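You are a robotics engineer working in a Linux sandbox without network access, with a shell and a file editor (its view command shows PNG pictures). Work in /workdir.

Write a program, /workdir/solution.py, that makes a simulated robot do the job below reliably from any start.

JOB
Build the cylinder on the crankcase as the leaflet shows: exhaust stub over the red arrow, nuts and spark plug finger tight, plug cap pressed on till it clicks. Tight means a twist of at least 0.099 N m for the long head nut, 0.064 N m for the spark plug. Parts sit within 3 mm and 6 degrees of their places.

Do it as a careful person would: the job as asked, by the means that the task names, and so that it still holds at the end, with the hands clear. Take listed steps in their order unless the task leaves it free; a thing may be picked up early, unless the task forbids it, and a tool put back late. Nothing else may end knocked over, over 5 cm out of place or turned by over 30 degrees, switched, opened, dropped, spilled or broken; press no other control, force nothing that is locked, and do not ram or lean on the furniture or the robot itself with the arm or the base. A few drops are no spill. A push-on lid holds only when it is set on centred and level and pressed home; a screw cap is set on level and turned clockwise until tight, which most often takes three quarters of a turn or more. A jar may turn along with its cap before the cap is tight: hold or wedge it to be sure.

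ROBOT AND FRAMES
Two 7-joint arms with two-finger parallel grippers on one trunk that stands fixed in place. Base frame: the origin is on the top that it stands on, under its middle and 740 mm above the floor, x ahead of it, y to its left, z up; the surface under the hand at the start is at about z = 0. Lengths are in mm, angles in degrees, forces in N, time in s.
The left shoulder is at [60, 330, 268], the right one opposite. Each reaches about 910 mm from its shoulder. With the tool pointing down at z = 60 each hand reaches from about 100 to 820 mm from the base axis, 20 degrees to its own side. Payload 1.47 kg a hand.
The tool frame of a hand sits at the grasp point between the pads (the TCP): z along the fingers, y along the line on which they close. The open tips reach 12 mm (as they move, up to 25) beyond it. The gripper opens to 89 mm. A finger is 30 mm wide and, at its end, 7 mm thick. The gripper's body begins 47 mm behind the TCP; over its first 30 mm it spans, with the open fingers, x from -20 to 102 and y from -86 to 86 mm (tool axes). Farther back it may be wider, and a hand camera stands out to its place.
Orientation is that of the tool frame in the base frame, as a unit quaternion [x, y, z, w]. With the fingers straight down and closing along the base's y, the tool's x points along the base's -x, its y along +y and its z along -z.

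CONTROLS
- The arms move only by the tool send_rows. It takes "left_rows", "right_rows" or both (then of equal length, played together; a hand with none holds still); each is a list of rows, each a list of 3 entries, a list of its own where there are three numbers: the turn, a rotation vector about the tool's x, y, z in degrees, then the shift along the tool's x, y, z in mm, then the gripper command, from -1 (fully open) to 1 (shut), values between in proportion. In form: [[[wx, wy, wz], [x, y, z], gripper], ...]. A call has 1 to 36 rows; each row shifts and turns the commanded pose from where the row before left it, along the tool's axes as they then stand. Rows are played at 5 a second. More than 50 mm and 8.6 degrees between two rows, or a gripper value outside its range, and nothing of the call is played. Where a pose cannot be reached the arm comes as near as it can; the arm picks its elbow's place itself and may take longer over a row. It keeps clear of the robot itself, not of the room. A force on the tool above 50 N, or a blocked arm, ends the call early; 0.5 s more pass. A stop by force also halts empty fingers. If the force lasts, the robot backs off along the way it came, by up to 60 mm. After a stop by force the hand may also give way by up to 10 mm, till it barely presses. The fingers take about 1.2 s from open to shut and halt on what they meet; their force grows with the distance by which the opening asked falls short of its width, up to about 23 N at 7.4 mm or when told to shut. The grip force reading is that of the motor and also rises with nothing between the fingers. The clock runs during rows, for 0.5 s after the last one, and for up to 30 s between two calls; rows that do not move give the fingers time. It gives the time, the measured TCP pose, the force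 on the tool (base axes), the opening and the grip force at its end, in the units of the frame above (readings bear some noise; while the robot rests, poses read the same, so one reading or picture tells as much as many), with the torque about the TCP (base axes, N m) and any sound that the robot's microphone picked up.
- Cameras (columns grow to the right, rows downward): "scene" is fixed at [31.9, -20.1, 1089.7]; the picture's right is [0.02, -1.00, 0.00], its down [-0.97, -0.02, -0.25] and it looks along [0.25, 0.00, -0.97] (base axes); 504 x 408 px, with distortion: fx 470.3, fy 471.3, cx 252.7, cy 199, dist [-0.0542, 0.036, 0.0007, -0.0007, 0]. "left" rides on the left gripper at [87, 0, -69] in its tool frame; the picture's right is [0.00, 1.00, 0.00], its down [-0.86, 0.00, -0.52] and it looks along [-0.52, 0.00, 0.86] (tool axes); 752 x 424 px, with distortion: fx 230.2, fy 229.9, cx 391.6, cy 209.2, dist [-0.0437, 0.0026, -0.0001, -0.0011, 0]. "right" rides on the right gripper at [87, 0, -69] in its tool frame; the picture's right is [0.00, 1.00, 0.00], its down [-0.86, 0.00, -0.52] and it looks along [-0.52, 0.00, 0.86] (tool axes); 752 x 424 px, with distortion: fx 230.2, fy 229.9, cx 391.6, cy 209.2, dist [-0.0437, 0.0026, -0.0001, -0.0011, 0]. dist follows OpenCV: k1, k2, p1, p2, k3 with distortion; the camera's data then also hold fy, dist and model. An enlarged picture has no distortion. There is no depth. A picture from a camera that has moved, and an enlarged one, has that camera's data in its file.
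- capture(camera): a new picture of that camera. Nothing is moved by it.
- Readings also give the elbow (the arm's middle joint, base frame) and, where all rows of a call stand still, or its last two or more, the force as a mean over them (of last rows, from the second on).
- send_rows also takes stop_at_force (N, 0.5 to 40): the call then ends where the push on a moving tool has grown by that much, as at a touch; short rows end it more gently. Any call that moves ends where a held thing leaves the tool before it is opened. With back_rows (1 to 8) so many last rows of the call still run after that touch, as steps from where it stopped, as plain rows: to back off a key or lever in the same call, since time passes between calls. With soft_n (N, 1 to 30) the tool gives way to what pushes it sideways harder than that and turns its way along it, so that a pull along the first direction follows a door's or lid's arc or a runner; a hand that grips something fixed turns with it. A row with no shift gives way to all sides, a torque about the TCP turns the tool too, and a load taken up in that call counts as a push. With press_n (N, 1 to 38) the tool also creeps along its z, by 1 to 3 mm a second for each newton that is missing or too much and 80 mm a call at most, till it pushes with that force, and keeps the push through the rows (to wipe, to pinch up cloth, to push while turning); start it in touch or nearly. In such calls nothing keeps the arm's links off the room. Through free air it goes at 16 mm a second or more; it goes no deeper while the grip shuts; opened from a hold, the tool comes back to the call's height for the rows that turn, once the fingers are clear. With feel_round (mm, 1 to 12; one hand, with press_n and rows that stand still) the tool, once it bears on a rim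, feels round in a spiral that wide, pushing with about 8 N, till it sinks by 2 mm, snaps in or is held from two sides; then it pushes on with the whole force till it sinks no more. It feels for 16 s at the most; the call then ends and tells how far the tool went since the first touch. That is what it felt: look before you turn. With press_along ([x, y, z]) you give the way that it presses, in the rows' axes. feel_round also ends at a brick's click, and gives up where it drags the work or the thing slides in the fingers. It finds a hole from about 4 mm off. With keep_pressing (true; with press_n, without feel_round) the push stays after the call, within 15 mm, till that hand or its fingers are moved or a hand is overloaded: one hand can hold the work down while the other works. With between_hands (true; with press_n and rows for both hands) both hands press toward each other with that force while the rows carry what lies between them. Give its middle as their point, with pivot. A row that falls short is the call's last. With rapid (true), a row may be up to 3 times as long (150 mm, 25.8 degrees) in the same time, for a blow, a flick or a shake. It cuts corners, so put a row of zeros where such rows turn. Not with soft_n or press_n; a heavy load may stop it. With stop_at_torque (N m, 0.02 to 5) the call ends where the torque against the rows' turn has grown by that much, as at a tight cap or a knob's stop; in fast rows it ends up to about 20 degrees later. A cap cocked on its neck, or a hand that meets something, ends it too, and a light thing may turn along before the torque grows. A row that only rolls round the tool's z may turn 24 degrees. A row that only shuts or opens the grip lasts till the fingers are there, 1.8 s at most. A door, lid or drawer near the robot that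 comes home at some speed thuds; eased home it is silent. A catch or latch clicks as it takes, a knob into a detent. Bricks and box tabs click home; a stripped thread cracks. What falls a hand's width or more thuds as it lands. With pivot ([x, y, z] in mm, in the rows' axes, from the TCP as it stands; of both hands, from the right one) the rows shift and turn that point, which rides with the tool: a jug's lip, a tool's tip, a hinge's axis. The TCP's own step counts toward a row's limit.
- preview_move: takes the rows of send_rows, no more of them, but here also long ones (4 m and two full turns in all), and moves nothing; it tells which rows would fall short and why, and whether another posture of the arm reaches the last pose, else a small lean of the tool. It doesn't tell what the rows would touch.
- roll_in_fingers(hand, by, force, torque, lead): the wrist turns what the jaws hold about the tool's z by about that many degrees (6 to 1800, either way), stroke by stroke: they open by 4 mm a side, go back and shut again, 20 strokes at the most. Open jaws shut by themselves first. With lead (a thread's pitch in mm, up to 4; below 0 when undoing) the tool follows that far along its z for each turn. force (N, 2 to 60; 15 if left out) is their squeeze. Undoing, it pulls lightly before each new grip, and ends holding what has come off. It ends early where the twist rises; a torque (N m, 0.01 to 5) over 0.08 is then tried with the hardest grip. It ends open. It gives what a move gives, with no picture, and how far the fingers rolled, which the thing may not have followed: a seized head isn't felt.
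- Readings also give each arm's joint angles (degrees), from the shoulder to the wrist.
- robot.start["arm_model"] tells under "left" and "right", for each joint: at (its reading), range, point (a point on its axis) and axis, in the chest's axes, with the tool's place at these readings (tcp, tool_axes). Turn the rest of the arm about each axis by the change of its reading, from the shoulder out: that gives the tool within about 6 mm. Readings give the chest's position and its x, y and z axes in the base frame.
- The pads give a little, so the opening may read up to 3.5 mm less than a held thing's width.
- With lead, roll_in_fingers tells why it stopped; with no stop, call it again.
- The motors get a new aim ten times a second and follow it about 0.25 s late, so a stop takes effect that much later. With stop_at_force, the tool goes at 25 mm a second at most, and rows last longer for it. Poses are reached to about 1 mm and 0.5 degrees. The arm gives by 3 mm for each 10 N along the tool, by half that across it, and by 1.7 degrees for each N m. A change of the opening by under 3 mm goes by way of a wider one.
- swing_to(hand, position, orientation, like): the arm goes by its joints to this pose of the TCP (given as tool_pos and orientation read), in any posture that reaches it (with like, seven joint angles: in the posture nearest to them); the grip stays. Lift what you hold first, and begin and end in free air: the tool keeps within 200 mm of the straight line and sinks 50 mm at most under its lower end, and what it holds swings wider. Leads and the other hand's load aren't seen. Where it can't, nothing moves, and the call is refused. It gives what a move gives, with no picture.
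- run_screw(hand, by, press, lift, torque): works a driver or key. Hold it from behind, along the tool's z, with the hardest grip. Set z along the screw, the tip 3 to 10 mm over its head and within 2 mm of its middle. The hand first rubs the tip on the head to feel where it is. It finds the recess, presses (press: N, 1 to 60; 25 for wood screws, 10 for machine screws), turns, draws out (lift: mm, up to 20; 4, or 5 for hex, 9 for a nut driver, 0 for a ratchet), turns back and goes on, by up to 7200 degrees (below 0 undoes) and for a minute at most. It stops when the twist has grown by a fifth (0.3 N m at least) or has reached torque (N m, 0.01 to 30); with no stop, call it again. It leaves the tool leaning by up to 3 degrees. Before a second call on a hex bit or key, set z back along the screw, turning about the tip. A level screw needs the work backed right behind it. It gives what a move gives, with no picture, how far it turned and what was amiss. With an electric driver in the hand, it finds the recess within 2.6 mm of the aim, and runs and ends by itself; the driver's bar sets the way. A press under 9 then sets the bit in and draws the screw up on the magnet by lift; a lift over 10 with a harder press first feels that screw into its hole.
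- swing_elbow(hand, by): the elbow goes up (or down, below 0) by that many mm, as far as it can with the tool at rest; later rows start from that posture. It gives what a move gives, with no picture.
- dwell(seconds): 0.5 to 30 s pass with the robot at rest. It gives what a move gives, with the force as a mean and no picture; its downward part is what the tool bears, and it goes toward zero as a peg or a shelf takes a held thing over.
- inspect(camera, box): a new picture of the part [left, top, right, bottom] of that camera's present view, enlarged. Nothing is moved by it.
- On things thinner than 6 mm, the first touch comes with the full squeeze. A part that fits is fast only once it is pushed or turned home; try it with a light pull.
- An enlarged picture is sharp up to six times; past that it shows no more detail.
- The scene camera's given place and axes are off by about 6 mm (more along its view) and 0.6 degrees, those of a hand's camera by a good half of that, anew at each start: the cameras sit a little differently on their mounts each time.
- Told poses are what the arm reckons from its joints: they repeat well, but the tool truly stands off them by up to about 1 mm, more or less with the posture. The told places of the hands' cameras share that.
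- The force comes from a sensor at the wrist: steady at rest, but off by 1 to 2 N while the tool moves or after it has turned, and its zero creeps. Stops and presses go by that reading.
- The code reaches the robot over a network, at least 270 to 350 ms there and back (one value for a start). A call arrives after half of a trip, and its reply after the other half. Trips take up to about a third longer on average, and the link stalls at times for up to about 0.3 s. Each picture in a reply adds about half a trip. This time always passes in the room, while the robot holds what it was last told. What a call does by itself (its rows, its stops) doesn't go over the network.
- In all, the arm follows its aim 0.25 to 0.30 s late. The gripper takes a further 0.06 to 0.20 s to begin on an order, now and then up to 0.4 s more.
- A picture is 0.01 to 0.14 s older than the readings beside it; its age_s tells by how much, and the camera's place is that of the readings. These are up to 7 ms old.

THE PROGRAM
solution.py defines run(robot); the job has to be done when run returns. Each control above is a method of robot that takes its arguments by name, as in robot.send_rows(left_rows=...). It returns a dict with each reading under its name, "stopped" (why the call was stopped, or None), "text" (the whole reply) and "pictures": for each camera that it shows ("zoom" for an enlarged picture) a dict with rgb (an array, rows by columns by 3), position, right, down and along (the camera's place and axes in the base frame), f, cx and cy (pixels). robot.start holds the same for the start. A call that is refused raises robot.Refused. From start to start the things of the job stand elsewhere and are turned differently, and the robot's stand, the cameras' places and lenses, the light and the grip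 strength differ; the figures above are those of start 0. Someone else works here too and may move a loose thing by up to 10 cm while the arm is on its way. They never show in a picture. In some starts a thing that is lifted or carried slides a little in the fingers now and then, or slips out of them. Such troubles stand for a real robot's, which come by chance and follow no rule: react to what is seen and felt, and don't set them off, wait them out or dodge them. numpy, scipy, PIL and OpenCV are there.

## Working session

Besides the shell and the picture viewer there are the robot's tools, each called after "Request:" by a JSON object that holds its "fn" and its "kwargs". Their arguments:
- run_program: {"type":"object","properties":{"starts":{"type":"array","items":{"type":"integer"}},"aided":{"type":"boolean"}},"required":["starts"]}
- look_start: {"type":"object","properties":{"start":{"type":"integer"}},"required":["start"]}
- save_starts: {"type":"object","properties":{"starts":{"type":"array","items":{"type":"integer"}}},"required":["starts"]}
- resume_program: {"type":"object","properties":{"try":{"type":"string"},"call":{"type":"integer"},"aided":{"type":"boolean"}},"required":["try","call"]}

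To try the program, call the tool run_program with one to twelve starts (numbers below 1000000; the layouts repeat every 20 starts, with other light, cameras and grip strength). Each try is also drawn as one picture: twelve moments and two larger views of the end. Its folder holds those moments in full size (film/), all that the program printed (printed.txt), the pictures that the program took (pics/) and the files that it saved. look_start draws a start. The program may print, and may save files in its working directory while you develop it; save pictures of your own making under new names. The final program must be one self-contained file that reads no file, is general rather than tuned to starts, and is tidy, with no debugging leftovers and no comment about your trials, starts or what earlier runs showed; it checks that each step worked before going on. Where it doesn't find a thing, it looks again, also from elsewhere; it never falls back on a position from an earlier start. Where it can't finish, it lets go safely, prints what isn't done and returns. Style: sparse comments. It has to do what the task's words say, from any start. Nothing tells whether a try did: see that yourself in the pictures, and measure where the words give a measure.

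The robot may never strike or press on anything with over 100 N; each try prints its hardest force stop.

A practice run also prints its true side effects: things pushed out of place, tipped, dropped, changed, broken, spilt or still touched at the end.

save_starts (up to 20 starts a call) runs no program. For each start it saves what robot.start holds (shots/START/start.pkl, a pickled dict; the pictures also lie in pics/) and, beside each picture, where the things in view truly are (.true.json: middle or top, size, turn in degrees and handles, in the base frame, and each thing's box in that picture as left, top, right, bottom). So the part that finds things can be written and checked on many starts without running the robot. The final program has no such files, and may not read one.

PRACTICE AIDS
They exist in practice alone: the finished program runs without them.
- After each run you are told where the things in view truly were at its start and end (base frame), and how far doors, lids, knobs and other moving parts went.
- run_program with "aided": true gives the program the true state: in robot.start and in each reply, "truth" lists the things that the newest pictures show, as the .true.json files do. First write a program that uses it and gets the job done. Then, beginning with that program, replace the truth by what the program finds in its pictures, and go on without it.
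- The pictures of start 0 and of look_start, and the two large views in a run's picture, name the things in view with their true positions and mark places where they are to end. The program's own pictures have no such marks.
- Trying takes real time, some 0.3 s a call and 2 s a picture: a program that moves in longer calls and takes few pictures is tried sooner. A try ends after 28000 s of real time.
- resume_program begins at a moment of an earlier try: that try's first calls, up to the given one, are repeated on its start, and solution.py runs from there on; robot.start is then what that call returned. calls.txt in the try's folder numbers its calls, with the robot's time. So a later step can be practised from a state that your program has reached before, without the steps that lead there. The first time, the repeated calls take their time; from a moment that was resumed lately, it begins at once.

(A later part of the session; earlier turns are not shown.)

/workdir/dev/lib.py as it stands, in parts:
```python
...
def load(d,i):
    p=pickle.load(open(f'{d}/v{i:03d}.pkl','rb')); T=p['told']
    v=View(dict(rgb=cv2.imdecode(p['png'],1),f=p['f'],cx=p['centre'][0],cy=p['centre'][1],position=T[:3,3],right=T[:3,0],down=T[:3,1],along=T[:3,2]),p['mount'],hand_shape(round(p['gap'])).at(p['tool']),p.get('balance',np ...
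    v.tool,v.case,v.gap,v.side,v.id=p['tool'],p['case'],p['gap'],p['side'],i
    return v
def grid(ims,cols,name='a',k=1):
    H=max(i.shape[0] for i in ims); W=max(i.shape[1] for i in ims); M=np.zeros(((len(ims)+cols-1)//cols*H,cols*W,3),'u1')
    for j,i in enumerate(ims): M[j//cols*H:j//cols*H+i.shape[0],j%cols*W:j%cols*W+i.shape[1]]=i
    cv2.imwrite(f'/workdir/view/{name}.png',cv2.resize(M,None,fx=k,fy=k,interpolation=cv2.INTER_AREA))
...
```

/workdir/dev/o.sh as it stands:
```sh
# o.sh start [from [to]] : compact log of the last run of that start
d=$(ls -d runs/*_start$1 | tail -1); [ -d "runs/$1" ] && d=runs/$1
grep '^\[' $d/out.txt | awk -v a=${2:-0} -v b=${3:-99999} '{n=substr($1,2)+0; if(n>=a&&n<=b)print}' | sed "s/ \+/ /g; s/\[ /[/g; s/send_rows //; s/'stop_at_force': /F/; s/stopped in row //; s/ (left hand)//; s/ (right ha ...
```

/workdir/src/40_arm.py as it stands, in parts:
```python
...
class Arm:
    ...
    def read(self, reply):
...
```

```bash
cd /workdir && for s in 68; do echo "--- $s"; W=220 sh dev/o.sh $s | grep -v "preview_move" | grep -E " > |check|RECOVER|==" | head -64; done
```

```text
--- 68
[39 74s] == dowel real 147
[41 86s] RECOVER Trouble(the dowel is not where it was seen) [413.8 58.1 115.9] y0 t159.7 az-1 23.6 [32.4 13.2 19.7 124.9 -36.4 35.4 79.8]
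[62 138s] > {F5} [8: touch] [220.5 18.2 206.0] [0.0 0.7 0.3] 10.8
[63 147s] > {press_n: 3 feel_round: 3} [the left tool went since the first touch: [0.7 0.2 -45.3]] [221.3 18.2 160.8] [-0.2 0.4 0.1] 10.8
[66 151s] check v28 True 0.77 [-0. -0.8 0. ] T[0.2 0.1 0. ] y82 t0
[66 151s] == dowel real 273
[76 186s] > {F3} [17: touch] [364.3 -72.3 42.1] [0.1 0.1 0.5] 10.8
[87 213s] > {F5} [8: touch] [278.5 -40.7 208.1] [-0.3 0.3 0.2] 10.8
[88 225s] > {press_n: 3 feel_round: 3} [the left tool went since the first touch: [-0.5 0.7 -47.6]] [278.0 -40.3 160.7] [0.7 0.6 0.5] 10.8
[91 228s] check v33 True 0.71 [-0.9 -0.7 0. ] T[0.6 0.4 0. ] y-36 t0
[91 228s] == base gasket real 426
[112 278s] check v36 False 0.49 [-0.5 2. 5.3] y1 t5.1 T[-1.1 1.3 7.5] y2 t0
[118 295s] check v37 True 0.92 [0.2 0. 0.1] y-0 t0.7 T[-1.1 -0.7 0.5] y0 t0
[119 295s] check v38 True 0.86 [0.2 0. 0.1] y-0 t0.6 T[-1.1 -0.7 0.5] y0 t0
[119 295s] == barrel real 524
[129 322s] > {F12} [24: touch] [251.2 -39.6 172.4] [-0.7 -0.1 -4.8] 30.0
[130 336s] > {press_n: 3 feel_round: 3} [the right tool went since the first touch: [-0.7 -1.0 -4.0] 4: it sank and bears again or is held from two sides] [250.0 -40.5 142.1] [0.1 2.1 -4.8] 30.0
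[133 339s] check v41 True 0.73 [0.4 0.3 0.2] y-1 t0.3 T[-0.1 -0.7 0. ] y-1 t0
[133 339s] == head gasket real 663
[151 384s] check v44 True 0.91 [0.4 -0.1 0.2] y0 t0.2 T[0.4 -0.7 0.5] y-90 t0
[151 384s] == head real 734
[166 425s] > {F10} [10: touch] [279.6 -8.1 214.0] [-0.2 -0.1 -3.2] 28.1
[167 433s] > {press_n: 3 feel_round: 3} [the right tool went since the first touch: [-0.5 -0.4 -33.8] 4: it sank and bears again or is held from two sides] [279.3 -8.4 180.7] [0.4 -0.3 -1.5] 28.1
[170 436s] check v47 True 0.78 [-0.8 -0.7 0.7] y0 t0.2 T[-1.1 0.3 0. ] y-180 t0
[170 436s] == washer real 833
[179 469s] > {F3} [6: touch] [209.4 -140.2 34.9] [-0.3 0.1 0.5] 28.3
[185 481s] > {F2.5} [6: touch] [219.8 18.7 193.9] [-0.1 0.7 0.5] 14.8
[186 484s] > {press_n: 3 feel_round: 3} [the left tool went since the first touch: [0.0 0.9 -5.1] 4: it sank and bears again or is held from two sides] [220.1 19.3 189.0] [-0.2 0.2 0.9] 14.8
[189 488s] check v50 True 0.89 [-0.1 0.4 0. ] T[0.2 1.1 0.2] y17 t0
[189 488s] == washer real 960
[200 512s] > {F2.5} [7: touch] [276.5 -39.8 196.6] [-0.2 0.4 0.5] 14.8
[201 518s] > {press_n: 3 feel_round: 3} [the left tool went since the first touch: [0.3 1.5 -7.3] 4: it sank and bears again or is held from two sides] [277.1 -38.4 188.9] [-0.2 -0.1 0.5] 14.8
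[204 521s] check v53 True 0.85 [-0.2 0.6 0. ] T[0.6 1.4 0.2] y24 t0
[204 521s] == washer real 1064
[210 536s] > {F3} [7: touch] [208.9 -250.4 35.0] [0.0 0.1 0.2] 28.1
[215 547s] > {F2.5} [4: touch] [280.3 16.9 199.2] [0.2 0.8 0.6] 14.8
[216 548s] > {F2.5} [2: touch] [280.0 17.4 198.7] [-0.1 2.2 0.1] 14.8
[217 560s] > {press_n: 3 feel_round: 3} [the left tool went since the first touch: [0.1 6.9 -4.6] 4: it sank and bears again or is held from two sides] [280.4 23.9 194.9] [0.4 -0.7 1.0] 14.8
[218 561s] > {F2.5} [4: touch] [280.1 23.8 194.9] [0.1 0.1 0.5] 14.8
[219 570s] > {press_n: 3 feel_round: 3} [the left tool went since the first touch: [-4.3 -3.7 -5.8] 4: it sank and bears again or is held from two sides] [275.9 20.1 189.0] [0.2 0.4 0.6] 14.8
[222 573s] check v56 True 0.76 [-1. 1.2 0. ] T[-0.8 1.4 0.2] y22 t0
[222 573s] == washer real 1312
[289 624s] > {} [left hand out of reach approached as far as the arm can: row 1 (row 1: the arm would meet the other arm; short by 24.0 mm and 0.0 degrees)] [213.8 -308.6 123.8] [-0.2 -0.2 0.1] 14.8
[289 624s] RECOVER Trouble(the left arm did not get there (out of reach)) [213.8 -308.6 123.8] y-31 t179.5 14.8 [69.9 43.1 9.7 72.7 -6.9 64.5 48.8]
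[291 630s] > {F3} [17: touch] [216.7 -308.8 41.9] [-0.1 0.0 0.4] 14.8
[377 695s] > {F3} [6: touch] [206.0 -302.6 38.4] [0.0 0.4 0.4] 28.1
[383 707s] > {F2.5} [3: touch] [222.7 -39.5 201.3] [0.0 0.1 0.4] 15.6
[384 717s] > {press_n: 3 feel_round: 3} [the left tool went since the first touch: [-4.1 5.8 -4.8] 4: it sank and bears again or is held from two sides] [217.9 -33.6 196.6] [0.8 -2.8 -0.6] 15.6
[385 719s] > {F2.5} [5: touch] [217.8 -33.5 192.1] [0.3 0.1 0.6] 15.6
[388 722s] check v61 False 0.11 [-0.7 1.5 -0. ] T[-4.4 4.1 0.2] y10 t0
[390 727s] check v62 False 0.21 [-0.6 1.2 0. ] T[-4.4 4.1 0.2] y10 t0
[392 731s] check v63 False 0.18 [-0.6 -1.7 -0. ] T[-4.4 4.1 0.2] y10 t0
[394 735s] check v64 False 0.14 [-1.5 0.6 0. ] T[-4.4 4.1 0.2] y10 t0
[394 735s] RECOVER Trouble(the washer is not on its seat) [221.1 -39.7 220.7] y64 t179.7 21.6 [42.6 -13.6 22.4 131.5 6. 61. 125.1]
[460 881s] RECOVER Trouble(the washer is not where it was seen) [313.9 94.4 116.8] y105 t169.4 az-96 28.3 [63.6 19.2 -3.1 109.8 -3.6 61. -42.4]
[483 931s] RECOVER Trouble(the washer is not where it was seen) [316.6 95.3 118.1] y121 t167.2 az-105 28.1 [64.9 21.5 -5.3 106. -1.5 65.1 -59.6]
[506 981s] RECOVER Trouble(the washer is not where it was seen) [317.4 94.6 117.8] y180 t168.8 az-105 28.1 [67.8 20.6 -8.6 107.8 0. 62.7 -120.6]
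[528 1032s] RECOVER Trouble(the washer is not where it was seen) [318. 93.6 117.4] y105 t169.1 az-109 28.3 [63.1 20. -4. 108.3 -0.9 62.5 -45.3]
[610 1209s] RECOVER Trouble(the washer is not where it was seen) [315.6 94.1 117.9] y106 t168.4 az-106 28.1 [63.6 20.2 -4. 107.9 -1.7 63.3 -44.4]
[610 1209s] RECOVER None [315.6 94.1 117.9] y106 t168.4 az-106 28.1 [63.6 20.2 -4. 107.9 -1.7 63.3 -44.4]
```

```bash
cd /workdir && cat dev/lib.py | head -40; cat > dev/drift.py <<'E'
import pickle,glob,sys,numpy as np
np.set_printoptions(precision=1,suppress=True,linewidth=200)
for d in sorted(glob.glob(f'runs/{sys.argv[1]}_*')):
    prev=None; out=[]
    for f in sorted(glob.glob(d+'/v*.pkl')):
        v=pickle.load(open(f,'rb'))
        for t in v['truth'] or []:
            if 'crankcase' in t['name']:
                p=np.r_[t['centre'],t['yaw']] if 'centre' in t else None
                if p is None: continue
                if prev is None or abs(p-prev).max()>0.15: out.append((v['call'],p)); prev=p
                break
    print(d,out)
E
python3 dev/drift.py 020; python3 -c "
import pickle;v=pickle.load(open('runs/020_start68/v061.pkl','rb'))
for t in v['truth']: print({k:t[k] for k in t if k!='box'})" | cut -c1-260 | head -8
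```

```text
import glob, pickle, sys, json, time
for f in sorted(glob.glob('/workdir/src/*.py')): exec(compile(open(f).read(),f,'exec'))
np.set_printoptions(precision=2,suppress=True,linewidth=170)
def overlay(view,items,name=None,k=1,flip=False):
    im=cv2.resize(view.rgb.astype('u1')[:,:,::-1],None,fx=k,fy=k,interpolation=cv2.INTER_CUBIC).copy()
    for shape,T in items:
        pts,px,al,ac,_=view.outline(shape,T)
        if len(px)==0: continue
        off,fo=view.edge_offsets(px,al,ac,4)
        for p,o,f in zip(px,off,fo):
            cv2.circle(im,tuple(int(v) for v in ((p+.5)*k-.5)*16),12,(0,255,0) if f and abs(o)<1.3 else (255,0,255),-1,cv2.LINE_AA,4)
    if flip: im=im[::-1,::-1]
    if name: cv2.imwrite(f'/workdir/view/{name}.png',im)
    return im
def ps(T): return f'{T[:3,3]} yaw {heading(T[:3,0]):.1f} tilt {tilt_of(T):.1f}'
def last(start=None):
    return sorted(glob.glob('/workdir/runs/*' if start is None else f'/workdir/runs/*_start{start}'))[-1]
def load(d,i):
    p=pickle.load(open(f'{d}/v{i:03d}.pkl','rb')); T=p['told']
    v=View(dict(rgb=cv2.imdecode(p['png'],1),f=p['f'],cx=p['centre'][0],cy=p['centre'][1],position=T[:3,3],right=T[:3,0],down=T[:3,1],along=T[:3,2]),p['mount'],hand_shape(round(p['gap'])).at(p['tool']),p.get('balance',np.ones(3)))
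    v.tool,v.case,v.gap,v.side,v.id=p['tool'],p['case'],p['gap'],p['side'],i
    return v
def grid(ims,cols,name='a',k=1):
    H=max(i.shape[0] for i in ims); W=max(i.shape[1] for i in ims); M=np.zeros(((len(ims)+cols-1)//cols*H,cols*W,3),'u1')
    for j,i in enumerate(ims): M[j//cols*H:j//cols*H+i.shape[0],j%cols*W:j%cols*W+i.shape[1]]=i
    cv2.imwrite(f'/workdir/view/{name}.png',cv2.resize(M,None,fx=k,fy=k,interpolation=cv2.INTER_AREA))
def meta(d,i): return pickle.load(open(f'{d}/v{i:03d}.pkl','rb'))
def ids(d): return [int(f[-7:-4]) for f in sorted(glob.glob(d+'/v???.pkl'))]
KN={'barrel':barrel,'copper':head_gasket,'green base':base_gasket,'cylinder head':head,'washer':washer,'dowel':dowel,'nut':nut,'cap':cap,'spark':plug}
def kind_of(t): return next((k for n,k in KN.items() if n in t['name']),None)
def true_case(tr):
    g=[t for t in tr if 'green base' in t['name']][0]['centre']; return pose([g[0]+17,g[1]-305,0])
def crop(v,items,c,r,size=300):
    p=v.project(np.asarray(c,float)); h=r*v.scale(np.asarray(c,float)); k=size/(2*h); M=np.array([[k,0,size/2-k*p[0]],[0,k,size/2-k*p[1]]])
    im=cv2.warpAffine(v.rgb.astype('u1')[:,:,::-1],M,(size,size),flags=cv2.INTER_CUBIC)
    for shape,T in items:
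        pts,px,al,ac,_=v.outline(shape,T)
        if len(px)==0: continue
        off,fo=v.edge_offsets(px,al,ac,4)
        for q,o,f in zip(px*k+M[:,2],off,fo):
runs/020_start60 []
runs/020_start61 []
runs/020_start63 []
runs/020_start67 []
runs/020_start68 []
runs/020_start69 []
runs/020_start71 []
runs/020_start72 []
runs/020_start73 []
runs/020_start76 []
runs/020_start77 []
runs/020_start79 []
{'name': 'green base gasket', 'centre': [246.0, -6.0, 73.0], 'size': [80.0, 80.0, 1.0], 'yaw': -90.0, 'tilt': 0, 'foot_top_z': [72.0, 73.0]}
{'name': 'black cylinder barrel', 'centre': [239.0, -6.0, 106.0], 'size': [90.0, 106.0, 66.0], 'yaw': -91.0, 'tilt': 0, 'foot_top_z': [73.0, 139.0]}
{'name': 'copper head gasket', 'centre': [246.0, -7.0, 140.0], 'size': [76.0, 76.0, 1.0], 'yaw': 180.0, 'tilt': 0, 'foot_top_z': [139.0, 140.0]}
{'name': 'cylinder head', 'centre': [246.0, -5.0, 152.0], 'size': [88.0, 88.0, 24.0], 'yaw': 89.0, 'tilt': 0, 'foot_top_z': [140.0, 164.0]}
{'name': 'hollow dowel', 'centre': [218.0, 24.0, 72.0], 'size': [11.0, 11.0, 14.0], 'yaw': -8.0, 'tilt': 0, 'foot_top_z': [65.0, 79.0]}
{'name': 'hollow dowel', 'centre': [275.0, -35.0, 72.0], 'size': [11.0, 11.0, 14.0], 'yaw': -126.0, 'tilt': 0, 'foot_top_z': [65.0, 79.0]}
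{'name': 'head washer', 'centre': [218.0, 23.0, 165.0], 'size': [16.0, 16.0, 2.0], 'yaw': -74.0, 'tilt': 0, 'foot_top_z': [164.0, 166.0]}
{'name': 'head washer', 'centre': [275.0, -35.0, 165.0], 'size': [16.0, 16.0, 2.0], 'yaw': -67.0, 'tilt': 0, 'foot_top_z': [164.0, 166.0]}
```

```bash
cd /workdir && sed -i "s/'crankcase' in t\['name'\]/'barrel' in t['name'] and t['centre'][2]==106/; s/>0.15/>0.5/" dev/drift.py && python3 dev/drift.py 020; cat runs/020_start68/printed.txt | tail -12 | cut -c1-300; cat > /tmp/a.py <<'E'
exec(open('/workdir/dev/lib.py').read())
d='/workdir/runs/020_start68'
ims=[cv2.resize(load(d,i).rgb.astype('u1')[:,:,::-1],(600,338)) for i in (55,56,60,61)]
grid(ims,2)
E
python3 /tmp/a.py
```

```text
runs/020_start60 [(144, array([242.,  -9., 106., -90.])), (327, array([242., -10., 106., -90.]))]
runs/020_start61 [(132, array([293., -60., 106., -90.])), (151, array([293., -61., 106., -89.])), (274, array([292., -60., 106., -89.])), (343, array([293., -60., 106., -89.])), (375, array([292., -61., 106., -89.]))]
runs/020_start63 [(102, array([293.,  90., 106., -89.])), (193, array([292.,  90., 106., -89.])), (227, array([293.,  90., 106., -89.])), (256, array([293.,  91., 106., -89.])), (283, array([293.,  90., 106., -89.])), (322, array([292.,  90., 106., -90.]))]
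runs/020_start67 []
runs/020_start68 [(133, array([243., -10., 106., -91.])), (183, array([243.,  -9., 106., -91.])), (214, array([242.,  -8., 106., -91.])), (319, array([239.,  -6., 106., -91.]))]
runs/020_start69 [(107, array([292.,  40., 106., -90.])), (222, array([291.,  42., 106., -90.])), (254, array([291.,  41., 106., -90.])), (296, array([291.,  40., 106., -90.])), (349, array([292.,  40., 106., -90.])), (379, array([292.,  41., 106., -90.]))]
runs/020_start71 [(127, array([292.,  41., 106., -90.])), (285, array([293.,  41., 106., -90.])), (314, array([293.,  42., 106., -90.]))]
runs/020_start72 [(122, array([242., -10., 106., -90.])), (304, array([242.,  -9., 106., -90.])), (358, array([241.,  -9., 106., -90.])), (386, array([242.,  -9., 106., -90.]))]
runs/020_start73 []
runs/020_start76 [(190, array([243., -10., 106., -91.]))]
runs/020_start77 [(203, array([292.,  40., 106., -90.]))]
runs/020_start79 [(93, array([293., -59., 106., -90.])), (298, array([292., -59., 106., -90.])), (396, array([292., -58., 106., -90.]))]
the dowel is not where it was seen; trying again
the left arm did not get there (out of reach); trying again
the washer is not on its seat; trying again
the washer is not where it was seen; trying again
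the washer is not where it was seen; trying again
the washer is not where it was seen; trying again
the washer is not where it was seen; trying again
the washer is not where it was seen; trying again
Stopped: the washer could not be fitted. Not done: 1 x washer, 4 x nut, 1 x spark plug, 1 x plug cap.
```

View /workdir/view/a.png

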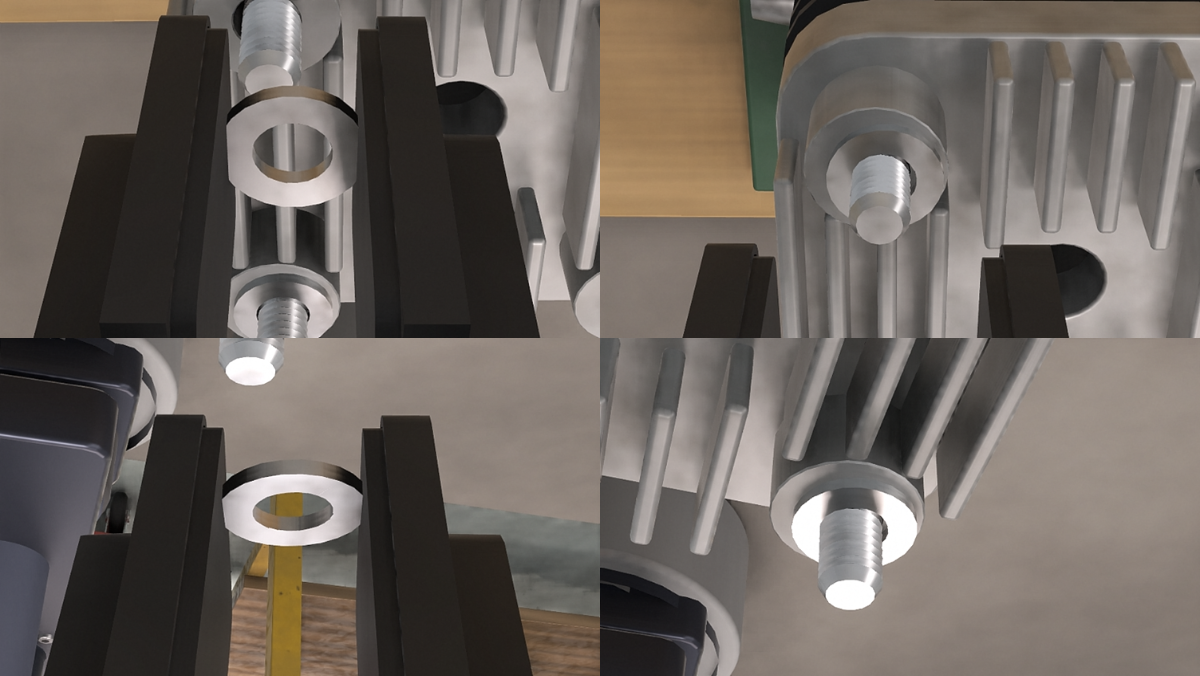

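```bash
cd /workdir && cat src/20*.py; W=170 sh dev/o.sh 68 170 300 | grep -v preview | grep -E "plan|grasp|rec|hold"; W=250 sh dev/o.sh 68 222 288 | grep -c preview;  W=250 sh dev/o.sh 68 284 288
```

```text
# The things of the job. The crankcase's frame lies on the table, its arrow pointing along -x.

STUDS = np.array([[-29, 29], [29, -29], [29, 29], [-29, -29]], float)
BOARD_TOP, RAIL_TOP, PLATE_TOP, DECK, STUD_TOP = 10.0, 17.0, 20.0, 72.0, 176.0
ARROW = np.array([[-57, 15], [-70, 0], [-57, -15]], float)

PLATE = prism(oblong(72, 70), BOARD_TOP, PLATE_TOP) + drawn(ARROW, PLATE_TOP + 0.3)
STUD = lathe((DECK, 4), (STUD_TOP - 1.5, 4), (STUD_TOP, 2.6)) + prism(ring(4.1), 159.9, 160.1)
CASTING = (STUD.copies(STUDS)
           + prism(oblong(55, 46), PLATE_TOP, 30).plain()
           + prism(oblong(50, 40), 30, 64, np.array([0.8, 1])).plain()
           + box(-14, 14, -64, 64, 26, 52).plain()
           + prism(oblong(40, 40, 11), 64, DECK).plain() + drawn(oblong(40, 40, 11), DECK)
           + drawn(ring(23), DECK) + drawn(ring(6.2), DECK).copies(STUDS[:2])
           + lathe((DECK, 20), (103, 20), (107, 17)))
CRANKCASE = PLATE + CASTING
BOARD = (box(-88, 180, -390, 390, 0, BOARD_TOP)
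         + box(-15, 15, -3.8, 3.8, 0, RAIL_TOP).copies([(-40, -130 - 55 * k) for k in range(4)])
         + box(-32, 32, -2.5, 2.5, 0, RAIL_TOP).copies(lattice([-17, 110], [288, 322]).reshape(-1, 2)))
HOLDERS = (box(81, 111, -261, -231, 0, 23) + prism(ring(3.5, 8), 0, 16).copies([(95, -133), (95, -187)])
           + prism(ring(6, 8), 0, 21).copies([(95, -310)]))
LEAFLET = prism(np.array([[-2.0, 0], [200, 0], [149, 265], [-2, 5]]), -210, 210).at(spin(X, 90))
WALL_AND_BINS = box(435, 600, -900, 900, 0, 900) + box(-330, 210, -900, -560, 0, 110) + box(-115, 205, 475, 800, 0, 110)
TABLE = box(-300, 1000, -1000, 1000, -100, 0)
MAST = box(-40, 76, -29, 29, 78, 104) + prism(ring(53, 12), 0, 80) + box(-75, 10, -18, 18, 100, 900)
ROBOT = MAST + lathe((0, 66), (14, 66), (30, 72), (90, 72), (130, 62), (340, 66)).copies([(60, 330), (60, -330)])


def eared_ring():
    a = np.radians(np.linspace(-90, 90, 13))
    b = np.radians(np.linspace(16.9, 73.1, 8))
    quarter = np.vstack([np.c_[41 + 9 * np.cos(a), 9 * np.sin(a)], 31 * np.c_[np.cos(b), np.sin(b)]])
    return np.vstack([quarter @ spin(Z, -45 - 90 * k)[:2, :2] for k in range(4)])


def bore(radius, low, high):
    return drawn(ring(radius), high) + drawn(ring(radius), low, -Z)


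def head_fins():
    half = Shape()
    for y, x0, x1 in ((4, 18, 42.5), (-4, 18, 42.5), (11.7, 15.3, 42.5), (-11.7, 15.3, 42.5),
                      (20, -21, 21), (27.4, -19, 19), (35, -20, 20), (42, -26.5, 26.5)):
        half += box(x0, x1, y - 1, y + 1, 11.7, 23).plain()
        half += drawn(oblong((x1 - x0) / 2, 1) + [(x0 + x1) / 2, y], 23)
    return half + half.at(spin(Z, 180))


DOWEL = lathe((0.1, 5.2), (13.9, 5.2)) + bore(4.4, 0, 14)
WASHER = lathe((0, 8), (1.6, 8)).plain() + bore(8, 0, 1.6) + bore(4.3, 0, 1.6)
NUT = prism(ring(7.2, 6), 0.1, 19.9) + bore(3.7, 0, 20)
PLUG = (lathe((0, 6.7), (11, 6.7), (11, 9.9), (13, 9.9), (13.1, 9.2), (16.8, 9.2))
        + prism(ring(11.9, 6), 16.8, 25.4)
        + lathe((25.4, 9.6), (27.8, 9.4), (27.8, 6), (54, 5.9), (54, 2.4), (58, 2.4), (60, 3.15), (64, 2.2)))
CAP = (lathe((0, 10.4), (11.9, 10.4), (12.3, 9.5), (12.3, 9.5), (39.6, 9.5), (41.5, 10.3), (47.4, 9.5),
             (50.5, 6.5), (50.5, 6.5), (55.6, 6.5)) + drawn(ring(3.4), 55.6))
BASE_GASKET = (prism(oblong(40, 40, 11), 0, 1).plain() + drawn(oblong(40, 40, 11), 1)
               + drawn(ring(23), 1) + drawn(ring(6.2), 1).copies(STUDS))
HEAD_GASKET = ((prism(ring(31), 0, 1) + prism(ring(9), 0, 1).copies(STUDS)).plain()
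               + drawn(eared_ring(), 1) + drawn(ring(20.8), 1) + drawn(ring(4.7), 1).copies(STUDS))
STUB = lathe((42, 14), (52, 14), (52, 16), (60, 16)) + drawn(ring(10.8), 60)
STUB = STUB.at(pose([0, 0, 25.4], -90 * Y))
FINS = ((prism(oblong(40, 40, 12.5), 0, 42, 45 / 40) + prism(oblong(45, 45, 14), 42, 66)).plain()
        + drawn(oblong(44.8, 44.8, 14), 66) + drawn(ring(20.3), 66) + drawn(ring(27), 66)
        + (drawn(ring(5.9), 66) + drawn(ring(8.1), 66)).copies(STUDS))
BARREL = FINS + STUB
HEAD = (prism(oblong(43.7, 43.7, 13.7), 0, 11.7) + drawn(ring(7.5), 11.7) + head_fins()
        + (prism(ring(9.8), 11.7, 24) + drawn(ring(4.5), 24)).copies(STUDS))
[170 436s] plan left fit 21.97 [210.6 -140.6 38. ] y-15 open 28 -> [220.8 18.9 185. ] y-0
[175 453s] plan left fit 7.97 [210.6 -140.6 38. ] y-15 open 28 -> [220.8 18.9 185. ] y-0
[177 460s] rec washer v48 [210.6 -140.6 17.8] 1.0 [209. -140.3 17. ] T[1. 0.3 0.2] y0 t0
[177 460s] plan left fit 4.84 [209. -140.3 38. ] y-15 open 28 -> [220.8 18.9 185. ] y-0
[181 473s] grasped 14.8 [-0.5 0. -2.9] [43.7 15.1 30. 120.9 -10.4 46.3 64.3]
[183 476s] hold v49 [92. 92.] [1.4 -0.7 0. ] [0. -0. 0.] 14.8 T[0.1 1. 0.1] y22 t1
[190 488s] plan left fit 13.37 [211. -195.5 38. ] y-15 open 28 -> [278.4 -39.4 185. ] y-0
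[192 494s] rec washer v51 [211. -195.5 17.8] 1.0 [208.5 -195. 17. ] T[1.5 1. 0.2] y0 t0
[193 494s] plan left fit 9.38 [208.5 -195. 38. ] y-15 open 28 -> [278.4 -39.4 185. ] y-0
[196 504s] grasped 14.8 [-0.1 0. -0.9] [46.6 25.1 30.8 107.7 -15.9 51.5 70. ]
[198 508s] hold v52 [92. 92.] [2. -0.7 0. ] [-0. -0. -0.] 14.8 T[1. 0.7 0.5] y22 t0
[205 521s] plan left fit 20.61 [211.4 -250.5 38. ] y-15 open 28 -> [278.8 18.6 185. ] y-0
[207 527s] rec washer v54 [211.4 -250.5 17.8] 1.0 [208.4 -249.6 17. ] T[1.6 0.6 0.2] y0 t0
[208 527s] plan left fit 19.64 [208.4 -249.6 38. ] y-15 open 28 -> [278.8 18.6 185. ] y-0
[212 540s] grasped 14.8 [-0.7 0. -2.8] [52.4 34.7 29. 93.2 -19.3 56.9 72. ]
[214 544s] hold v55 [15. 14. 84. 85. 86.] [2.3 -0.7 0.3] [0. -0.8 -0. ] 14.8 T[0.9 0.1 0.8] y21 t0
[243 573s] plan left fit 41.72 [220.2 -307.8 38. ] y-15 open 28 -> [229.4 -39.1 185. ] y-0
[245 589s] rec washer v57 [211.6 -305.5 17.8] 1.0 [207.5 -303.7 17. ] T[1.5 0.7 0.2] y0 t0
[283 589s] plan left fit 59.99 [215.3 -308.2 42. ] y-30 open 28 -> [229.1 -41.5 189. ] y-15
[288 622s] grasped 14.8 [-1.1 0. -7. ] [69.9 43.7 9.6 73.6 -7. 63. 48.9]
58
[288 622s] grasped 14.8 [-1.1 0. -7. ] [69.9 43.7 9.6 73.6 -7. 63. 48.9]
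```

```bash
cd /workdir && for s in 69 71 77; do echo "--- $s"; W=200 sh dev/o.sh $s | grep -v "preview_move" | grep -B6 RECOVER | grep -v " scan " | uniq | head -$([ $s = 77 ] && echo 40 || echo 14); done
```

```text
--- 69
[296 866s] == nut real 2272
[296 866s] plan right stand 42.31 [495.2 -168.2 30.8] y178 t145.0 az-2 open 28.8 -> [448.1 -293.6 37.1] y-85 t122.7 az-85
[298 877s] rec nut v69 [502.8 -168.4 6.2] 0.82 [494.5 -169.3 6.3] y89 t89.3 az-1 T[-0.5 1.5 0.6] y-1 t90
[300 880s] rec nut v70 [504.5 -169.5 6.4] 0.75 [491.7 -168.2 7.9] y89 t90.1 az-1 T[2.3 0.4 -0.9] y-1 t90
[300 880s] tri [494.1 -169.2 6.5] y89 t90.0 az-1 T[-0.1 1.4 0.5] y-1 t90
[300 880s] plan right stand 35.07 [496.1 -169.3 30.1] y179 t145.0 az-1 open 28.8 -> [437.3 -298.6 37.6] y-57 t125.0 az-57
[303 892s] RECOVER Trouble(the fingers missed the nut) [495.7 -169.2 30.7] y179 t144.8 az-1 0.0 [-1.8 16.8 20.1 138.2 -118.5 17.5 -48.3]
--
[386 1222s] rec plug cap v81 [285.5 -381. 10.6] 0.73 [287.9 -353.9 12.3] y-3 t92.3 az-93 T[0.5 0.6 -1.2] y87 t90
[388 1226s] rec plug cap v82 [286.5 -381.6 11.2] 0.69 [288.7 -353.9 12.5] y-4 t92.4 az-94 T[0. 0.6 -1.3] y87 t90
[388 1226s] tri [288.3 -354. 10. ] y-4 t90.0 az-94 T[0.5 0.8 0. ] y87 t90
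[388 1226s] plan right shift 82.85 [286.6 -380.2 31.6] y-94 t145.0 az-94 open 33.6 -> [309.5 -110.3 42. ] y86 t145.0 az86
[392 1243s] grasped 19.7 [0.5 0. 0.4] [-5.9 -29.5 36.5 163.3 -15.7 59.3 128. ]
[395 1257s] > {F3} [16: touch] [309.0 -110.5 55.3] [-0.4 -0.2 -0.4] 19.7
--- 71
[339 1006s] plan left fit 0.29 [310.2 -110. 59. ] y-60 open 35 -> [450.1 -20. 59. ] y-30
[341 1012s] rec plug cap v75 [310.2 -110. 37.8] 0.87 [309.9 -108. 10. ] T[0.1 -0. 0.2] y-70 t0
[341 1012s] plan left fit 0.29 [309.9 -108. 59. ] y-60 open 35 -> [450.1 -20. 59. ] y-30
[344 1020s] grasped 19.6 [-0.5 0. 0.8] [37.5 15.9 23.9 118.5 -8.5 47. 6.6]
[346 1028s] > {F3} [17: touch] [451.0 -19.9 59.6] [0.1 -0.2 0.4] 19.6
[348 1031s] put down [450.1 -20. 10. ] y30 t0.0 [28.3 18.5 14.4 113.9 -5.8 48. 15.8]
[348 1031s] RECOVER HemmedIn(no hand can get at the nut) [450.3 -19.8 113.4] y-30 t179.6 28.8 [28.3 18.5 14.4 113.9 -5.8 48. 15.8]
[348 1031s] RECOVER None [450.3 -19.8 113.4] y-30 t179.6 28.8 [28.3 18.5 14.4 113.9 -5.8 48. 15.8]
--- 77
[49 106s] plan left fit 40.13 [193.3 -119. 31.9] y-0 open 24 -> [263.7 65. 96.9] y30
[51 114s] rec dowel v25 [202.3 -119. 7. ] 0.69 [204.1 -118.8 0. ] T[-0.1 -0.2 -0. ] y-10 t0
[53 117s] rec dowel v26 [204.1 -118.8 7. ] 0.66 [204.1 -118.8 -0. ] T[-0.1 -0.2 0. ] y-10 t0
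[53 117s] tri [204.1 -118.8 -0. ] T[-0.1 -0.2 0. ] y-10 t0
[55 117s] plan left fit 47.74 [195.1 -118.8 31.9] y0 open 24 -> [263.7 65. 96.9] y30
[57 128s] > {F4} [18: touch] [196.6 -118.3 35.4] [-0.2 0.3 1.1] 23.6
[57 128s] RECOVER Trouble(the fingers met something on their way to the dowel) [196.6 -118.3 35.4] y0 t179.7 23.6 [43.2 21.4 29.4 128.5 -18.9 34. 87.1]
--
[90 212s] plan left fit 38.37 [192.7 -119.2 31.9] y-180 open 24 -> [321.8 7.1 96.9] y-150
[92 221s] rec dowel v35 [201.7 -119.2 7. ] 0.8 [204.5 -118.5 -0. ] T[-0.5 -0.5 0. ] y-10 t0
[94 224s] rec dowel v36 [204.5 -118.5 7. ] 0.67 [204.2 -118.5 0. ] T[-0.2 -0.5 -0. ] y-10 t0
[94 224s] tri [204.4 -118.5 -0. ] T[-0.4 -0.5 0. ] y-10 t0
[96 224s] plan left fit 48.86 [195.4 -118.5 31.9] y-180 open 24 -> [320.9 9.2 96.9] y-165
[98 234s] > {F4} [18: touch] [196.0 -118.9 35.4] [0.0 0.1 0.4] 23.6
[98 234s] RECOVER Trouble(the fingers met something on their way to the dowel) [196. -118.9 35.4] y180 t179.6 23.6 [57.5 19.2 15.4 128.8 -9.7 32.7 -99.9]
--
[221 566s] check v60 True 0.91 [0.7 0. 0.5] y0 t0.2 T[-0.5 -1.6 0.5] y-90 t0
[221 566s] == head real 905
[221 566s] plan right fit 25.75 [197.4 202.8 48.2] y93 t173.2 open 38 -> [328.1 40.2 179.3] y90
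[227 580s] plan right fit 11.76 [197.4 202.8 48.2] y93 t173.2 open 38 -> [328.1 40.2 179.3] y90
[229 586s] rec head v61 [171.9 201.6 17.7] 0.9 [172.6 201. 5.6] y3 t7.1 T[0.9 -0. -0.6] y2 t7
[230 586s] plan right fit 10.86 [196.5 202.3 48.2] y93 t172.9 open 38 -> [328.1 40.2 179.3] y90
[233 594s] RECOVER Trouble(the fingers missed the head) [196.4 202.3 47.9] y93 t172.9 0.0 [55.7 30.6 23.7 110.2 -28.1 42.9 4.8]
[244 619s] rec head v64 [94. 184. 26.8] 0.89 [83.6 178.9 0. ] T[0.4 0.1 -0. ] y0 t0
[244 619s] RECOVER HemmedIn(no hand can get at the head) [391. 210.8 400.3] y0 t179.7 88.3 [18.7 -23. 0.9 111.1 0.4 91.6 19.9]
```

```bash
cd /workdir; cat dev/t8.py dev/rnd.py dev/mock.py; cat src/10*.py | grep -E "^def |^class |^    def " | tr '\n' ' '
```

```text
# t8.py layout kind x y : nearest misses of the grasp planner
import sys; A=sys.argv; sys.argv=A[:1]
exec(open('/workdir/dev/mock.py').read())
def why(scene,things,arm,grip,way):
    fingers, body = hand_points(grip.opening)
    pads, knuckles = (apply(way[-1], points) for points in hand_points(grip.width))
    W=stepped(way[::-1], 18, 90)
    o=[scene.ground.clearance(pads)+.3, min(things.clearance(pads),*(things.clearance(apply(T,fingers)) for T in W))-.7, min(scene.ground.side_clearance(apply(T,fingers),9) for T in W)-.7,
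       min(scene.ground.clearance(knuckles),*(things.clearance(apply(T,body)) for T in W))-2]
    return np.array(o)
def report(sc,j,part,top=8):
  th=sc.things(part); rows=[]; k=part.kind
  for g in list(k.grips(part.pose)):
      T=part.pose@g.hand; w=way_in(T,g.opening); y=why(sc,th,None,g,w); rows.append((-y.clip(max=0).sum()+g.cost/1000,y,g,w))
  rows.sort(key=lambda r:r[0]); seen=set(); spots=sc.free_spots(part)
  for d,y,g,w in rows:
      T=w[-1]; key=(g.use,round(heading(T[:3,0])/30),round(180-tilt_of(T)))
      if key in seen: continue
      seen.add(key); rs=[]
      for a in j.arms:
          r=''.join('ok' if free_posture(sc,a,U) is not None else 'LIMB' if a.posture(U) is not None else 'MARG' if a.posture(U,0) is not None else 'X' for U in (w[0],T))
          rs.append(r+(' spot%.0f'%spot_for(sc,th,a,part,g,spots)[0] if r=='okok' and g.use!='fit' else ''))
      print(g.use,T[:3,3].round(),'face',round(heading(T[:3,0])),'lean',round((180-tilt_of(T))*np.sign(T[2,0])),'op',g.opening,'fl/side/edge/bulk',y.round(1),*rs)
      if len(seen)>=top: break
if __name__=='__main__':
  n=int(A[1]); r=Mock(n); j=r.job=Job(r); sc=j.scene=layout(n)
  for a in j.arms: a.case=sc.case
  k=eval(A[2]); part=min(sc.loose(k),key=lambda p:norm(p.centre[:2]-[float(A[3]),float(A[4])])); print(n,part.centre,part.pose[:3,2])
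  for kk in STEPS[:STEPS.index(k)]:
    sc.parts=[p for p in sc.parts if p.kind is not kk]; [sc.add(kk,s) for s in kk.seats]
  sc.parts=[p for p in sc.parts if p.kind is not k or p is part]
  report(sc,j,part)
# rnd.py seed count mode(move|drop): one part put somewhere else, can it be taken?
import sys; A=sys.argv; sys.argv=A[:1]; __name__='x'
src=open('/workdir/dev/t8.py').read().replace("import sys; A=sys.argv; sys.argv=A[:1]",""); exec(src)
def case_(seed,mode):
    rng=np.random.default_rng(seed); n=int(rng.integers(20)); r=Mock(n); j=r.job=Job(r); sc=j.scene=layout(n)
    for a in j.arms: a.case=sc.case
    part=sc.parts[rng.integers(len(sc.parts))]; k=part.kind
    for kk in STEPS[:STEPS.index(k)]:
        sc.parts=[p for p in sc.parts if p.kind is not kk]; [sc.add(kk,s) for s in kk.seats]
    sc.parts=[p for p in sc.parts if p.kind is not k or p is part]; th=sc.things(part); c0=part.centre
    for _ in range(300):
        d=apply(spin(Z,rng.uniform(0,360)),X*rng.uniform(20,100)); c=c0+d; R=pointed(part.pose) if not k.lies(part.pose) else spin(Z,heading(part.pose[:3,2]))@spin(Y,k.lying.tilts[0])
        if mode=='drop':
            c=c+(sc.case[:3,3]-c0)*rng.uniform(); R=spin(Z,rng.uniform(0,360))@spin(X,k.lying.tilts[0] if k.lying else 0)
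        T=k.centred(R,c); pts=apply(T,k.skin); lv=np.unique(sc.ground.tops(pts[:,:2]))
        T=k.centred(R,[*c[:2],lv[0]+(k.lying.height if k.lies(R) else k.height/2)])
        if len(lv)==1 and len(sc.levels(c,k.girth*.7))==1 and th.clearance(apply(T,k.skin))>(8 if mode=='move' else 0): break
    else: return None
    part.pose=T; return n,r,j,sc,part
if len(A)>4:
    n,r,j,sc,part=case_(int(A[1]),A[3]); report(sc,j,part)
else:
  bad=tot=0
  for seed in range(int(A[1]),int(A[1])+int(A[2])):
    c=case_(seed,A[3])
    if not c: continue
    n,r,j,sc,part=c; where=(part.centre.round(),(part.centre-sc.case[:3,3]).round()[:2],round(heading(part.pose[:3,2])) if part.kind.lies(part.pose) else '')
    j.arms[0].swing(j.arms[0].lookout); j.use(j.arms[1]); j.search=j.examine=lambda *a:None; g=j.grasp
    def grasp(p,plan): r.width=plan.grip.width; g(p,plan)
    j.grasp=grasp; tot+=1
    try: j.take(part.kind,part.kind.seats[0])
    except Trouble as e: bad+=1; print(seed,n,part.kind.name,*where,str(e)[:22],flush=True)
  print(A[3],bad,'of',tot)
# kinematic mock of the robot: tests planner and flow on the truth layouts
exec(open('/workdir/dev/lib.py').read())
sys.path.insert(0,'/workdir/dev'); from truth import truth
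KN={'barrel':barrel,'copper':head_gasket,'green':base_gasket,'cylinder head':head,'washer':washer,'dowel':dowel,'nut':nut,'cap':cap,'spark':plug}
AZ={(7,'spark plug'):179,(17,'spark plug'):0,(16,'plug cap'):0}
def layout(s):
    if glob.glob(f'/workdir/dev/scene{s}.pkl'):
        case,lf,parts=pickle.load(open(f'/workdir/dev/scene{s}.pkl','rb')); sc=Scene(case); sc.leaflet=Shape(lf)
        sc.parts=[Part(next(k for k in STEPS if k.name==n),T) for n,T in parts]; return sc
    ts=truth(s); g=[t for t in ts if 'green base' in t['name']][0]['centre']; case=pose([g[0]+17,g[1]-305,0]); sc=Scene(case)
    lf=[t for t in ts if 'leaflet' in t['name']]
    sc.leaflet=LEAFLET.at(pose([case[0,3]+219,case[1,3],0])).plain()
    for t in ts:
        k=next((k for n,k in KN.items() if n in t['name']),None)
        if not k: continue
        R=spin(Z,t['yaw']+90)
        if t['tilt']>35: R=spin(Z,AZ.get((s,k.name),t['yaw'])+90)@spin(X,t['tilt'])
        elif t['tilt']: R=spin(Y,-t['tilt'])@R
        T=k.centred(R,t['centre'])
        if k is barrel: T=T@pose(8*X)
        if k.height<2: T[2,3]=17
        sc.parts.append(Part(k,T))
    return sc
class Mock:
    class Refused(Exception): pass
    def __init__(s,n):
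        s.start=pickle.load(open(f'/workdir/shots/{n}/start.pkl','rb')); s.t=0; s.st=dict(s.start); s.notes=[]; s.width=None; s.floor=None
    def put(s,arm,T,gap=None):
        j=arm.posture(T,0)
        if j is None: s.notes.append(f'UNREACH {arm.side} {ps(T)}')
        else: s.st[arm.side+'_joint angles']=j
        s.st[arm.side+'_tool_pos']=T[:3,3].copy(); s.st[arm.side+'_orientation']=Rotation.from_matrix(T[:3,:3]).as_quat()
        if gap is not None: s.st[arm.side+'_finger_gap']=gap
    def send_rows(s,left_rows=None,right_rows=None,**o):
        arm=s.job.arms[left_rows is None]; T=arm.aim; rows=left_rows or right_rows; assert 0<len(rows)<=36; stop=None; s.t+=0.9
        for w,d,g in rows:
            assert norm(d)<=50 and (norm(w)<=8.6 or (norm(w[:2])<1e-6 and abs(w[2])<=24)),(w,d)
            T=T@pose(d,w); s.t+=0.2+2*('feel_round' in o)
            if 'stop_at_force' in o and arm.load and norm((T@arm.held-arm.case)[:2,3])<45:
                k=arm.load.kind; fl={nut:173,plug:147.6,cap:169.3}.get(k,k.seats[0][2,3])
                if (T@arm.held)[2,3]<fl: T=shifted(T,Z*(fl-(T@arm.held)[2,3])); stop='touch'; break
        gap=OPEN*(1-g)/2
        s.put(arm,T,s.width if gap<1 else gap)
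        return s.st|dict(stopped=stop,text='heard: snap')
    def preview_move(s,**k): s.t+=.4; return dict(text='every row is in reach')
    def swing_to(s,hand,position,orientation,like):
        T=pose(position); T[:3,:3]=Rotation.from_quat(orientation).as_matrix(); s.put(s.job.arms[hand=='right'],T); s.t+=3; return s.st|dict(stopped=None,text='')
    def roll_in_fingers(s,hand,**k):
        s.t+=15; s.st[hand+'_finger_gap']=21; return s.st|dict(stopped='torque asked',text='')
def trial(n,verbose):
    r=Mock(n); j=r.job=Job(r); j.scene=layout(n)
    for a in j.arms: a.case=j.scene.case
    j.arms[0].swing(j.arms[0].lookout); j.use(j.arms[1]); out=[]
    j.search=lambda *a:None; j.examine=lambda a,p:None; j.gauge_hold=lambda a:None; j.check=lambda *a:True; cnt=[]; j.seen_at=lambda *a:True
    g=j.grasp
    def grasp(part,plan):
        r.width=plan.grip.width; T=plan.way[-1]
        out.append(f'{part.kind.name.split()[-1][:4]}:{plan.arm.side[0]}{"" if plan.grip.use=="fit" else plan.grip.use+"%d"%(180-tilt_of(T))+"/"}{plan.cost:.0f}')
        if verbose: print(part.kind.name,plan.arm.side,plan.grip.use,round(plan.cost),ps(T),'->',ps(plan.goal@plan.grip.hand),f'roll {plan.arm.roll(T):.0f} {plan.arm.roll(plan.goal@plan.grip.hand):.0f} t={r.t:.0f}')
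        g(part,plan)
    j.grasp=grasp; t=time.time()
    for k in STEPS:
        for seat in k.seats:
            if not j.scene.loose(k): j.scene.add(k,seat); continue
            try:
                try: j.fit(k,seat)
                except HemmedIn: out.append('H'); j.fit(k,seat)
            except Trouble as e:
                out.append(f'!!{e}'); j.active.load=None; j.scene.add(k,seat)
    j.rise()
    print(n,f'sim {r.t:.0f} cpu {time.time()-t:.0f}',' '.join(out),r.notes[:3],flush=True)
if __name__=='__main__':
    for n in map(int,sys.argv[1:]): trial(n,len(sys.argv)==2)
def unit(v): def norm(v): def wrap(angle, period=360): def ramp(value, none, full): def best_of(found): def pose(place=(0, 0, 0), turn=(0, 0, 0)): def spin(axis, angle): def placed(T, place): def shifted(T, by): def apply(T, points): def inv(T): def turn_of(T): def heading(v): def angle_between(a, b): def tilt_of(T): def pointed(T, axis=Z): def apart(A, B): def near(A, B, distance, angle): def between(A, B, share): def stepped(poses, step, turn): def hand_down(place, facing, lean=0): def ring(radius, sides=32): def lattice(*lines): def oblong(hx, hy, corner=0): class Shape:     def __init__(self, solids=(), edges=np.zeros((0, 4, 3)), sharp=np.zeros(0, bool)):     def __add__(self, other):     def at(self, T):     def copies(self, places):     def plain(self):     def corners(self):     def hides(self, points, eye):     def bounds(self):     def clearance(self, points, enough=15.0):     def side_clearance(self, points, enough):     def tops(self, places):     def outline(self, eye, step): def prism(section, low, high, taper=1.0, rim=True): def box(x0, x1, y0, y1, z0, z1): def lathe(*profile): def drawn(loop, height, normal=Z, closed=True): 
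```

```bash
cd /workdir && W=200 sh dev/o.sh 69 392 | head; ls runs/020_start69/film; python3 -c "
import pickle,numpy as np
s=pickle.load(open('shots/0/start.pkl','rb'));print(s['arm_model']['right']['range'],s['arm_model']['left']['range'])"; for s in 60 61 63 68 69 71 72 76 77 79; do W=140 sh dev/o.sh $s | awk '/== base gasket/{p=1} /== barrel/{p=0} p' | grep -E " > |lowered|check" | grep -v preview | head -3; done
```

```text
[392 1243s] grasped 19.7 [0.5 0. 0.4] [-5.9 -29.5 36.5 163.3 -15.7 59.3 128. ]
[395 1257s] > {F3} [16: touch] [309.0 -110.5 55.3] [-0.4 -0.2 -0.4] 19.7
[395 1257s] RECOVER Trouble(there was no room to put the plug cap down) [309. -110.5 55.3] y87 t144.9 az87 19.7 [102.2 -32.5 -79.5 171.2 23.5 -0.1 -90.2]
[398 1267s] > {F3} [16: touch] [309.4 -111.9 54.6] [0.0 0.2 -0.3] 19.7
[398 1267s] RECOVER None [309.4 -111.9 54.6] y86 t145.1 az86 19.7 [102.2 -32.5 -79.8 171.4 23.3 -0.6 -89.8]
[401 1277s] > {F3} [16: touch] [309.2 -111.6 53.6] [0.4 0.0 0.0] 19.7
[403 1280s] put down [307.9 -136.5 20.4] y176 t90.0 az86 [56.5 -40.8 -46.4 174.3 11.1 24.5 -81. ]
[404 1284s] end real 3169
00_0s.png
01_38s.png
02_94s.png
03_137s.png
04_197s.png
05_284s.png
06_449s.png
07_626s.png
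08_778s.png
09_913s.png
10_1128s.png
11_1285s.png
[[-175.0, 175.0], [-116.0, 118.0], [-175.0, 175.0], [-3.0, 181.0], [-175.0, 175.0], [-95.0, 178.0], [-175.0, 175.0]] [[-175.0, 175.0], [-116.0, 118.0], [-175.0, 175.0], [-3.0, 181.0], [-175.0, 175.0], [-95.0, 178.0], [-175.0, 175.0]]
[94 215s] > {F3} [10: touch] [247.5 -8.3 180.5] [-0.4 0.1 0.0] 80.2
[95 229s] > {press_n: 3 feel_round: 3} [the right tool went since the first touch: [-0.9 -0.1 -16.4] stops so far: 1 the hardest at 50 N 4: 
[96 230s] > {F3} [1: touch] [246.6 -8.2 111.8] [0.3 0.0 -0.1] 80.2
[92 265s] lowered [0.2 -0.9 121.1] y0 t0.2 [28.7 -13.9 19.4 147.9 6.6 45.1 -47.3]
[95 269s] check v33 False 0.84 [-0.1 -1.1 4. ] y2 t4.6 T[0.6 -0.9 3.5] y2 t5
[101 286s] check v34 True 0.89 [0.4 -0.5 0.2] y0 t0.6 T[0.6 0.1 0.5] y1 t0
[84 209s] > {F3} [18: touch] [299.7 93.2 139.4] [-0.9 1.3 1.8] 80.0
[85 210s] lowered [0.2 -0.5 124.6] y-90 t0.1 [39.8 -6.3 11.7 138.1 -11.4 63.9 -32.2]
[88 214s] check v32 True 0.87 [0.1 -0. 0.1] y0 t0.2 T[0. -0.3 0.5] y-90 t0
[109 274s] lowered [-0.4 0.4 121. ] y0 t0.2 [35.5 -11. 23.8 145. 6.9 45.1 -36.5]
[112 278s] check v36 False 0.49 [-0.5 2. 5.3] y1 t5.1 T[-1.1 1.3 7.5] y2 t0
[118 295s] check v37 True 0.92 [0.2 0. 0.1] y-0 t0.7 T[-1.1 -0.7 0.5] y0 t0
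[81 176s] lowered [0.1 -0.4 120.3] y-0 t0.6 [59.6 2. -3.1 131.8 1.4 46.1 -34.3]
[84 180s] check v31 True 0.8 [-0.1 0.8 0.3] y1 t0.3 T[0.4 1.9 0.5] y1 t0
[85 180s] check v32 False 0.79 [-0. 0.8 0.7] y1 t1.6 T[0.4 1.9 0.5] y1 t0
[110 287s] lowered [0.2 -0. 121.5] y-0 t0.3 [32.3 2. 24.9 131.9 -1. 45.6 -32. ]
[113 291s] check v38 True 0.87 [0.3 0. 0.5] y-0 t0.3 T[-0.7 -0.8 0.5] y0 t0
[114 291s] check v39 True 0.87 [0.2 0.1 0.7] y-0 t0.3 T[-0.7 -0.8 0.5] y0 t0
[80 192s] lowered [0.2 -0.3 120.8] y-0 t0.1 [37.1 -10.8 22.1 145. 5.9 45.2 -35. ]
[83 195s] check v30 False 0.87 [0.4 0.6 4.3] y-1 t4.5 T[-0.7 0.7 4.5] y-2 t5
[89 211s] check v31 True 0.89 [-0.4 0.1 -0.1] y-1 t0.4 T[-1.7 -0.3 0.5] y-1 t0
[172 474s] lowered [0.2 -0.2 121. ] y-0 t0.4 [36.1 -11.6 23.4 145.7 6.3 44.4 -35.2]
[175 478s] check v48 True 0.89 [-0.5 -0.7 -0.2] y0 t0.6 T[-0.9 -1.4 0.5] y0 t0
[176 478s] check v49 True 0.9 [-0.4 -0.7 0. ] y0 t0.5 T[-0.9 -1.4 0.5] y0 t0
[160 408s] lowered [0.2 0.6 120.6] y0 t0.4 [33.7 1.9 23.4 132.1 -0.7 45.6 -32.8]
[163 412s] check v49 False 0.45 [0.1 0. 2.5] y-1 t3.7 T[-1.1 -1.2 6.5] y1 t7
[169 429s] check v50 False 0.93 [-1.2 -0.7 4.2] y1 t5.1 T[-0.1 -1.2 4.5] y1 t5
[76 183s] lowered [-0.1 0.3 121. ] y-0 t0.3 [50.2 -12.5 -1.9 147.1 -0.2 45.6 -131.5]
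[79 187s] check v30 True 0.88 [0.1 -0.7 0. ] y-0 t1.0 T[0.2 -2.4 0.5] y0 t0
[80 187s] check v31 True 0.89 [0.1 -0.7 0. ] y-0 t1.0 T[0.2 -2.4 0.5] y0 t0
```

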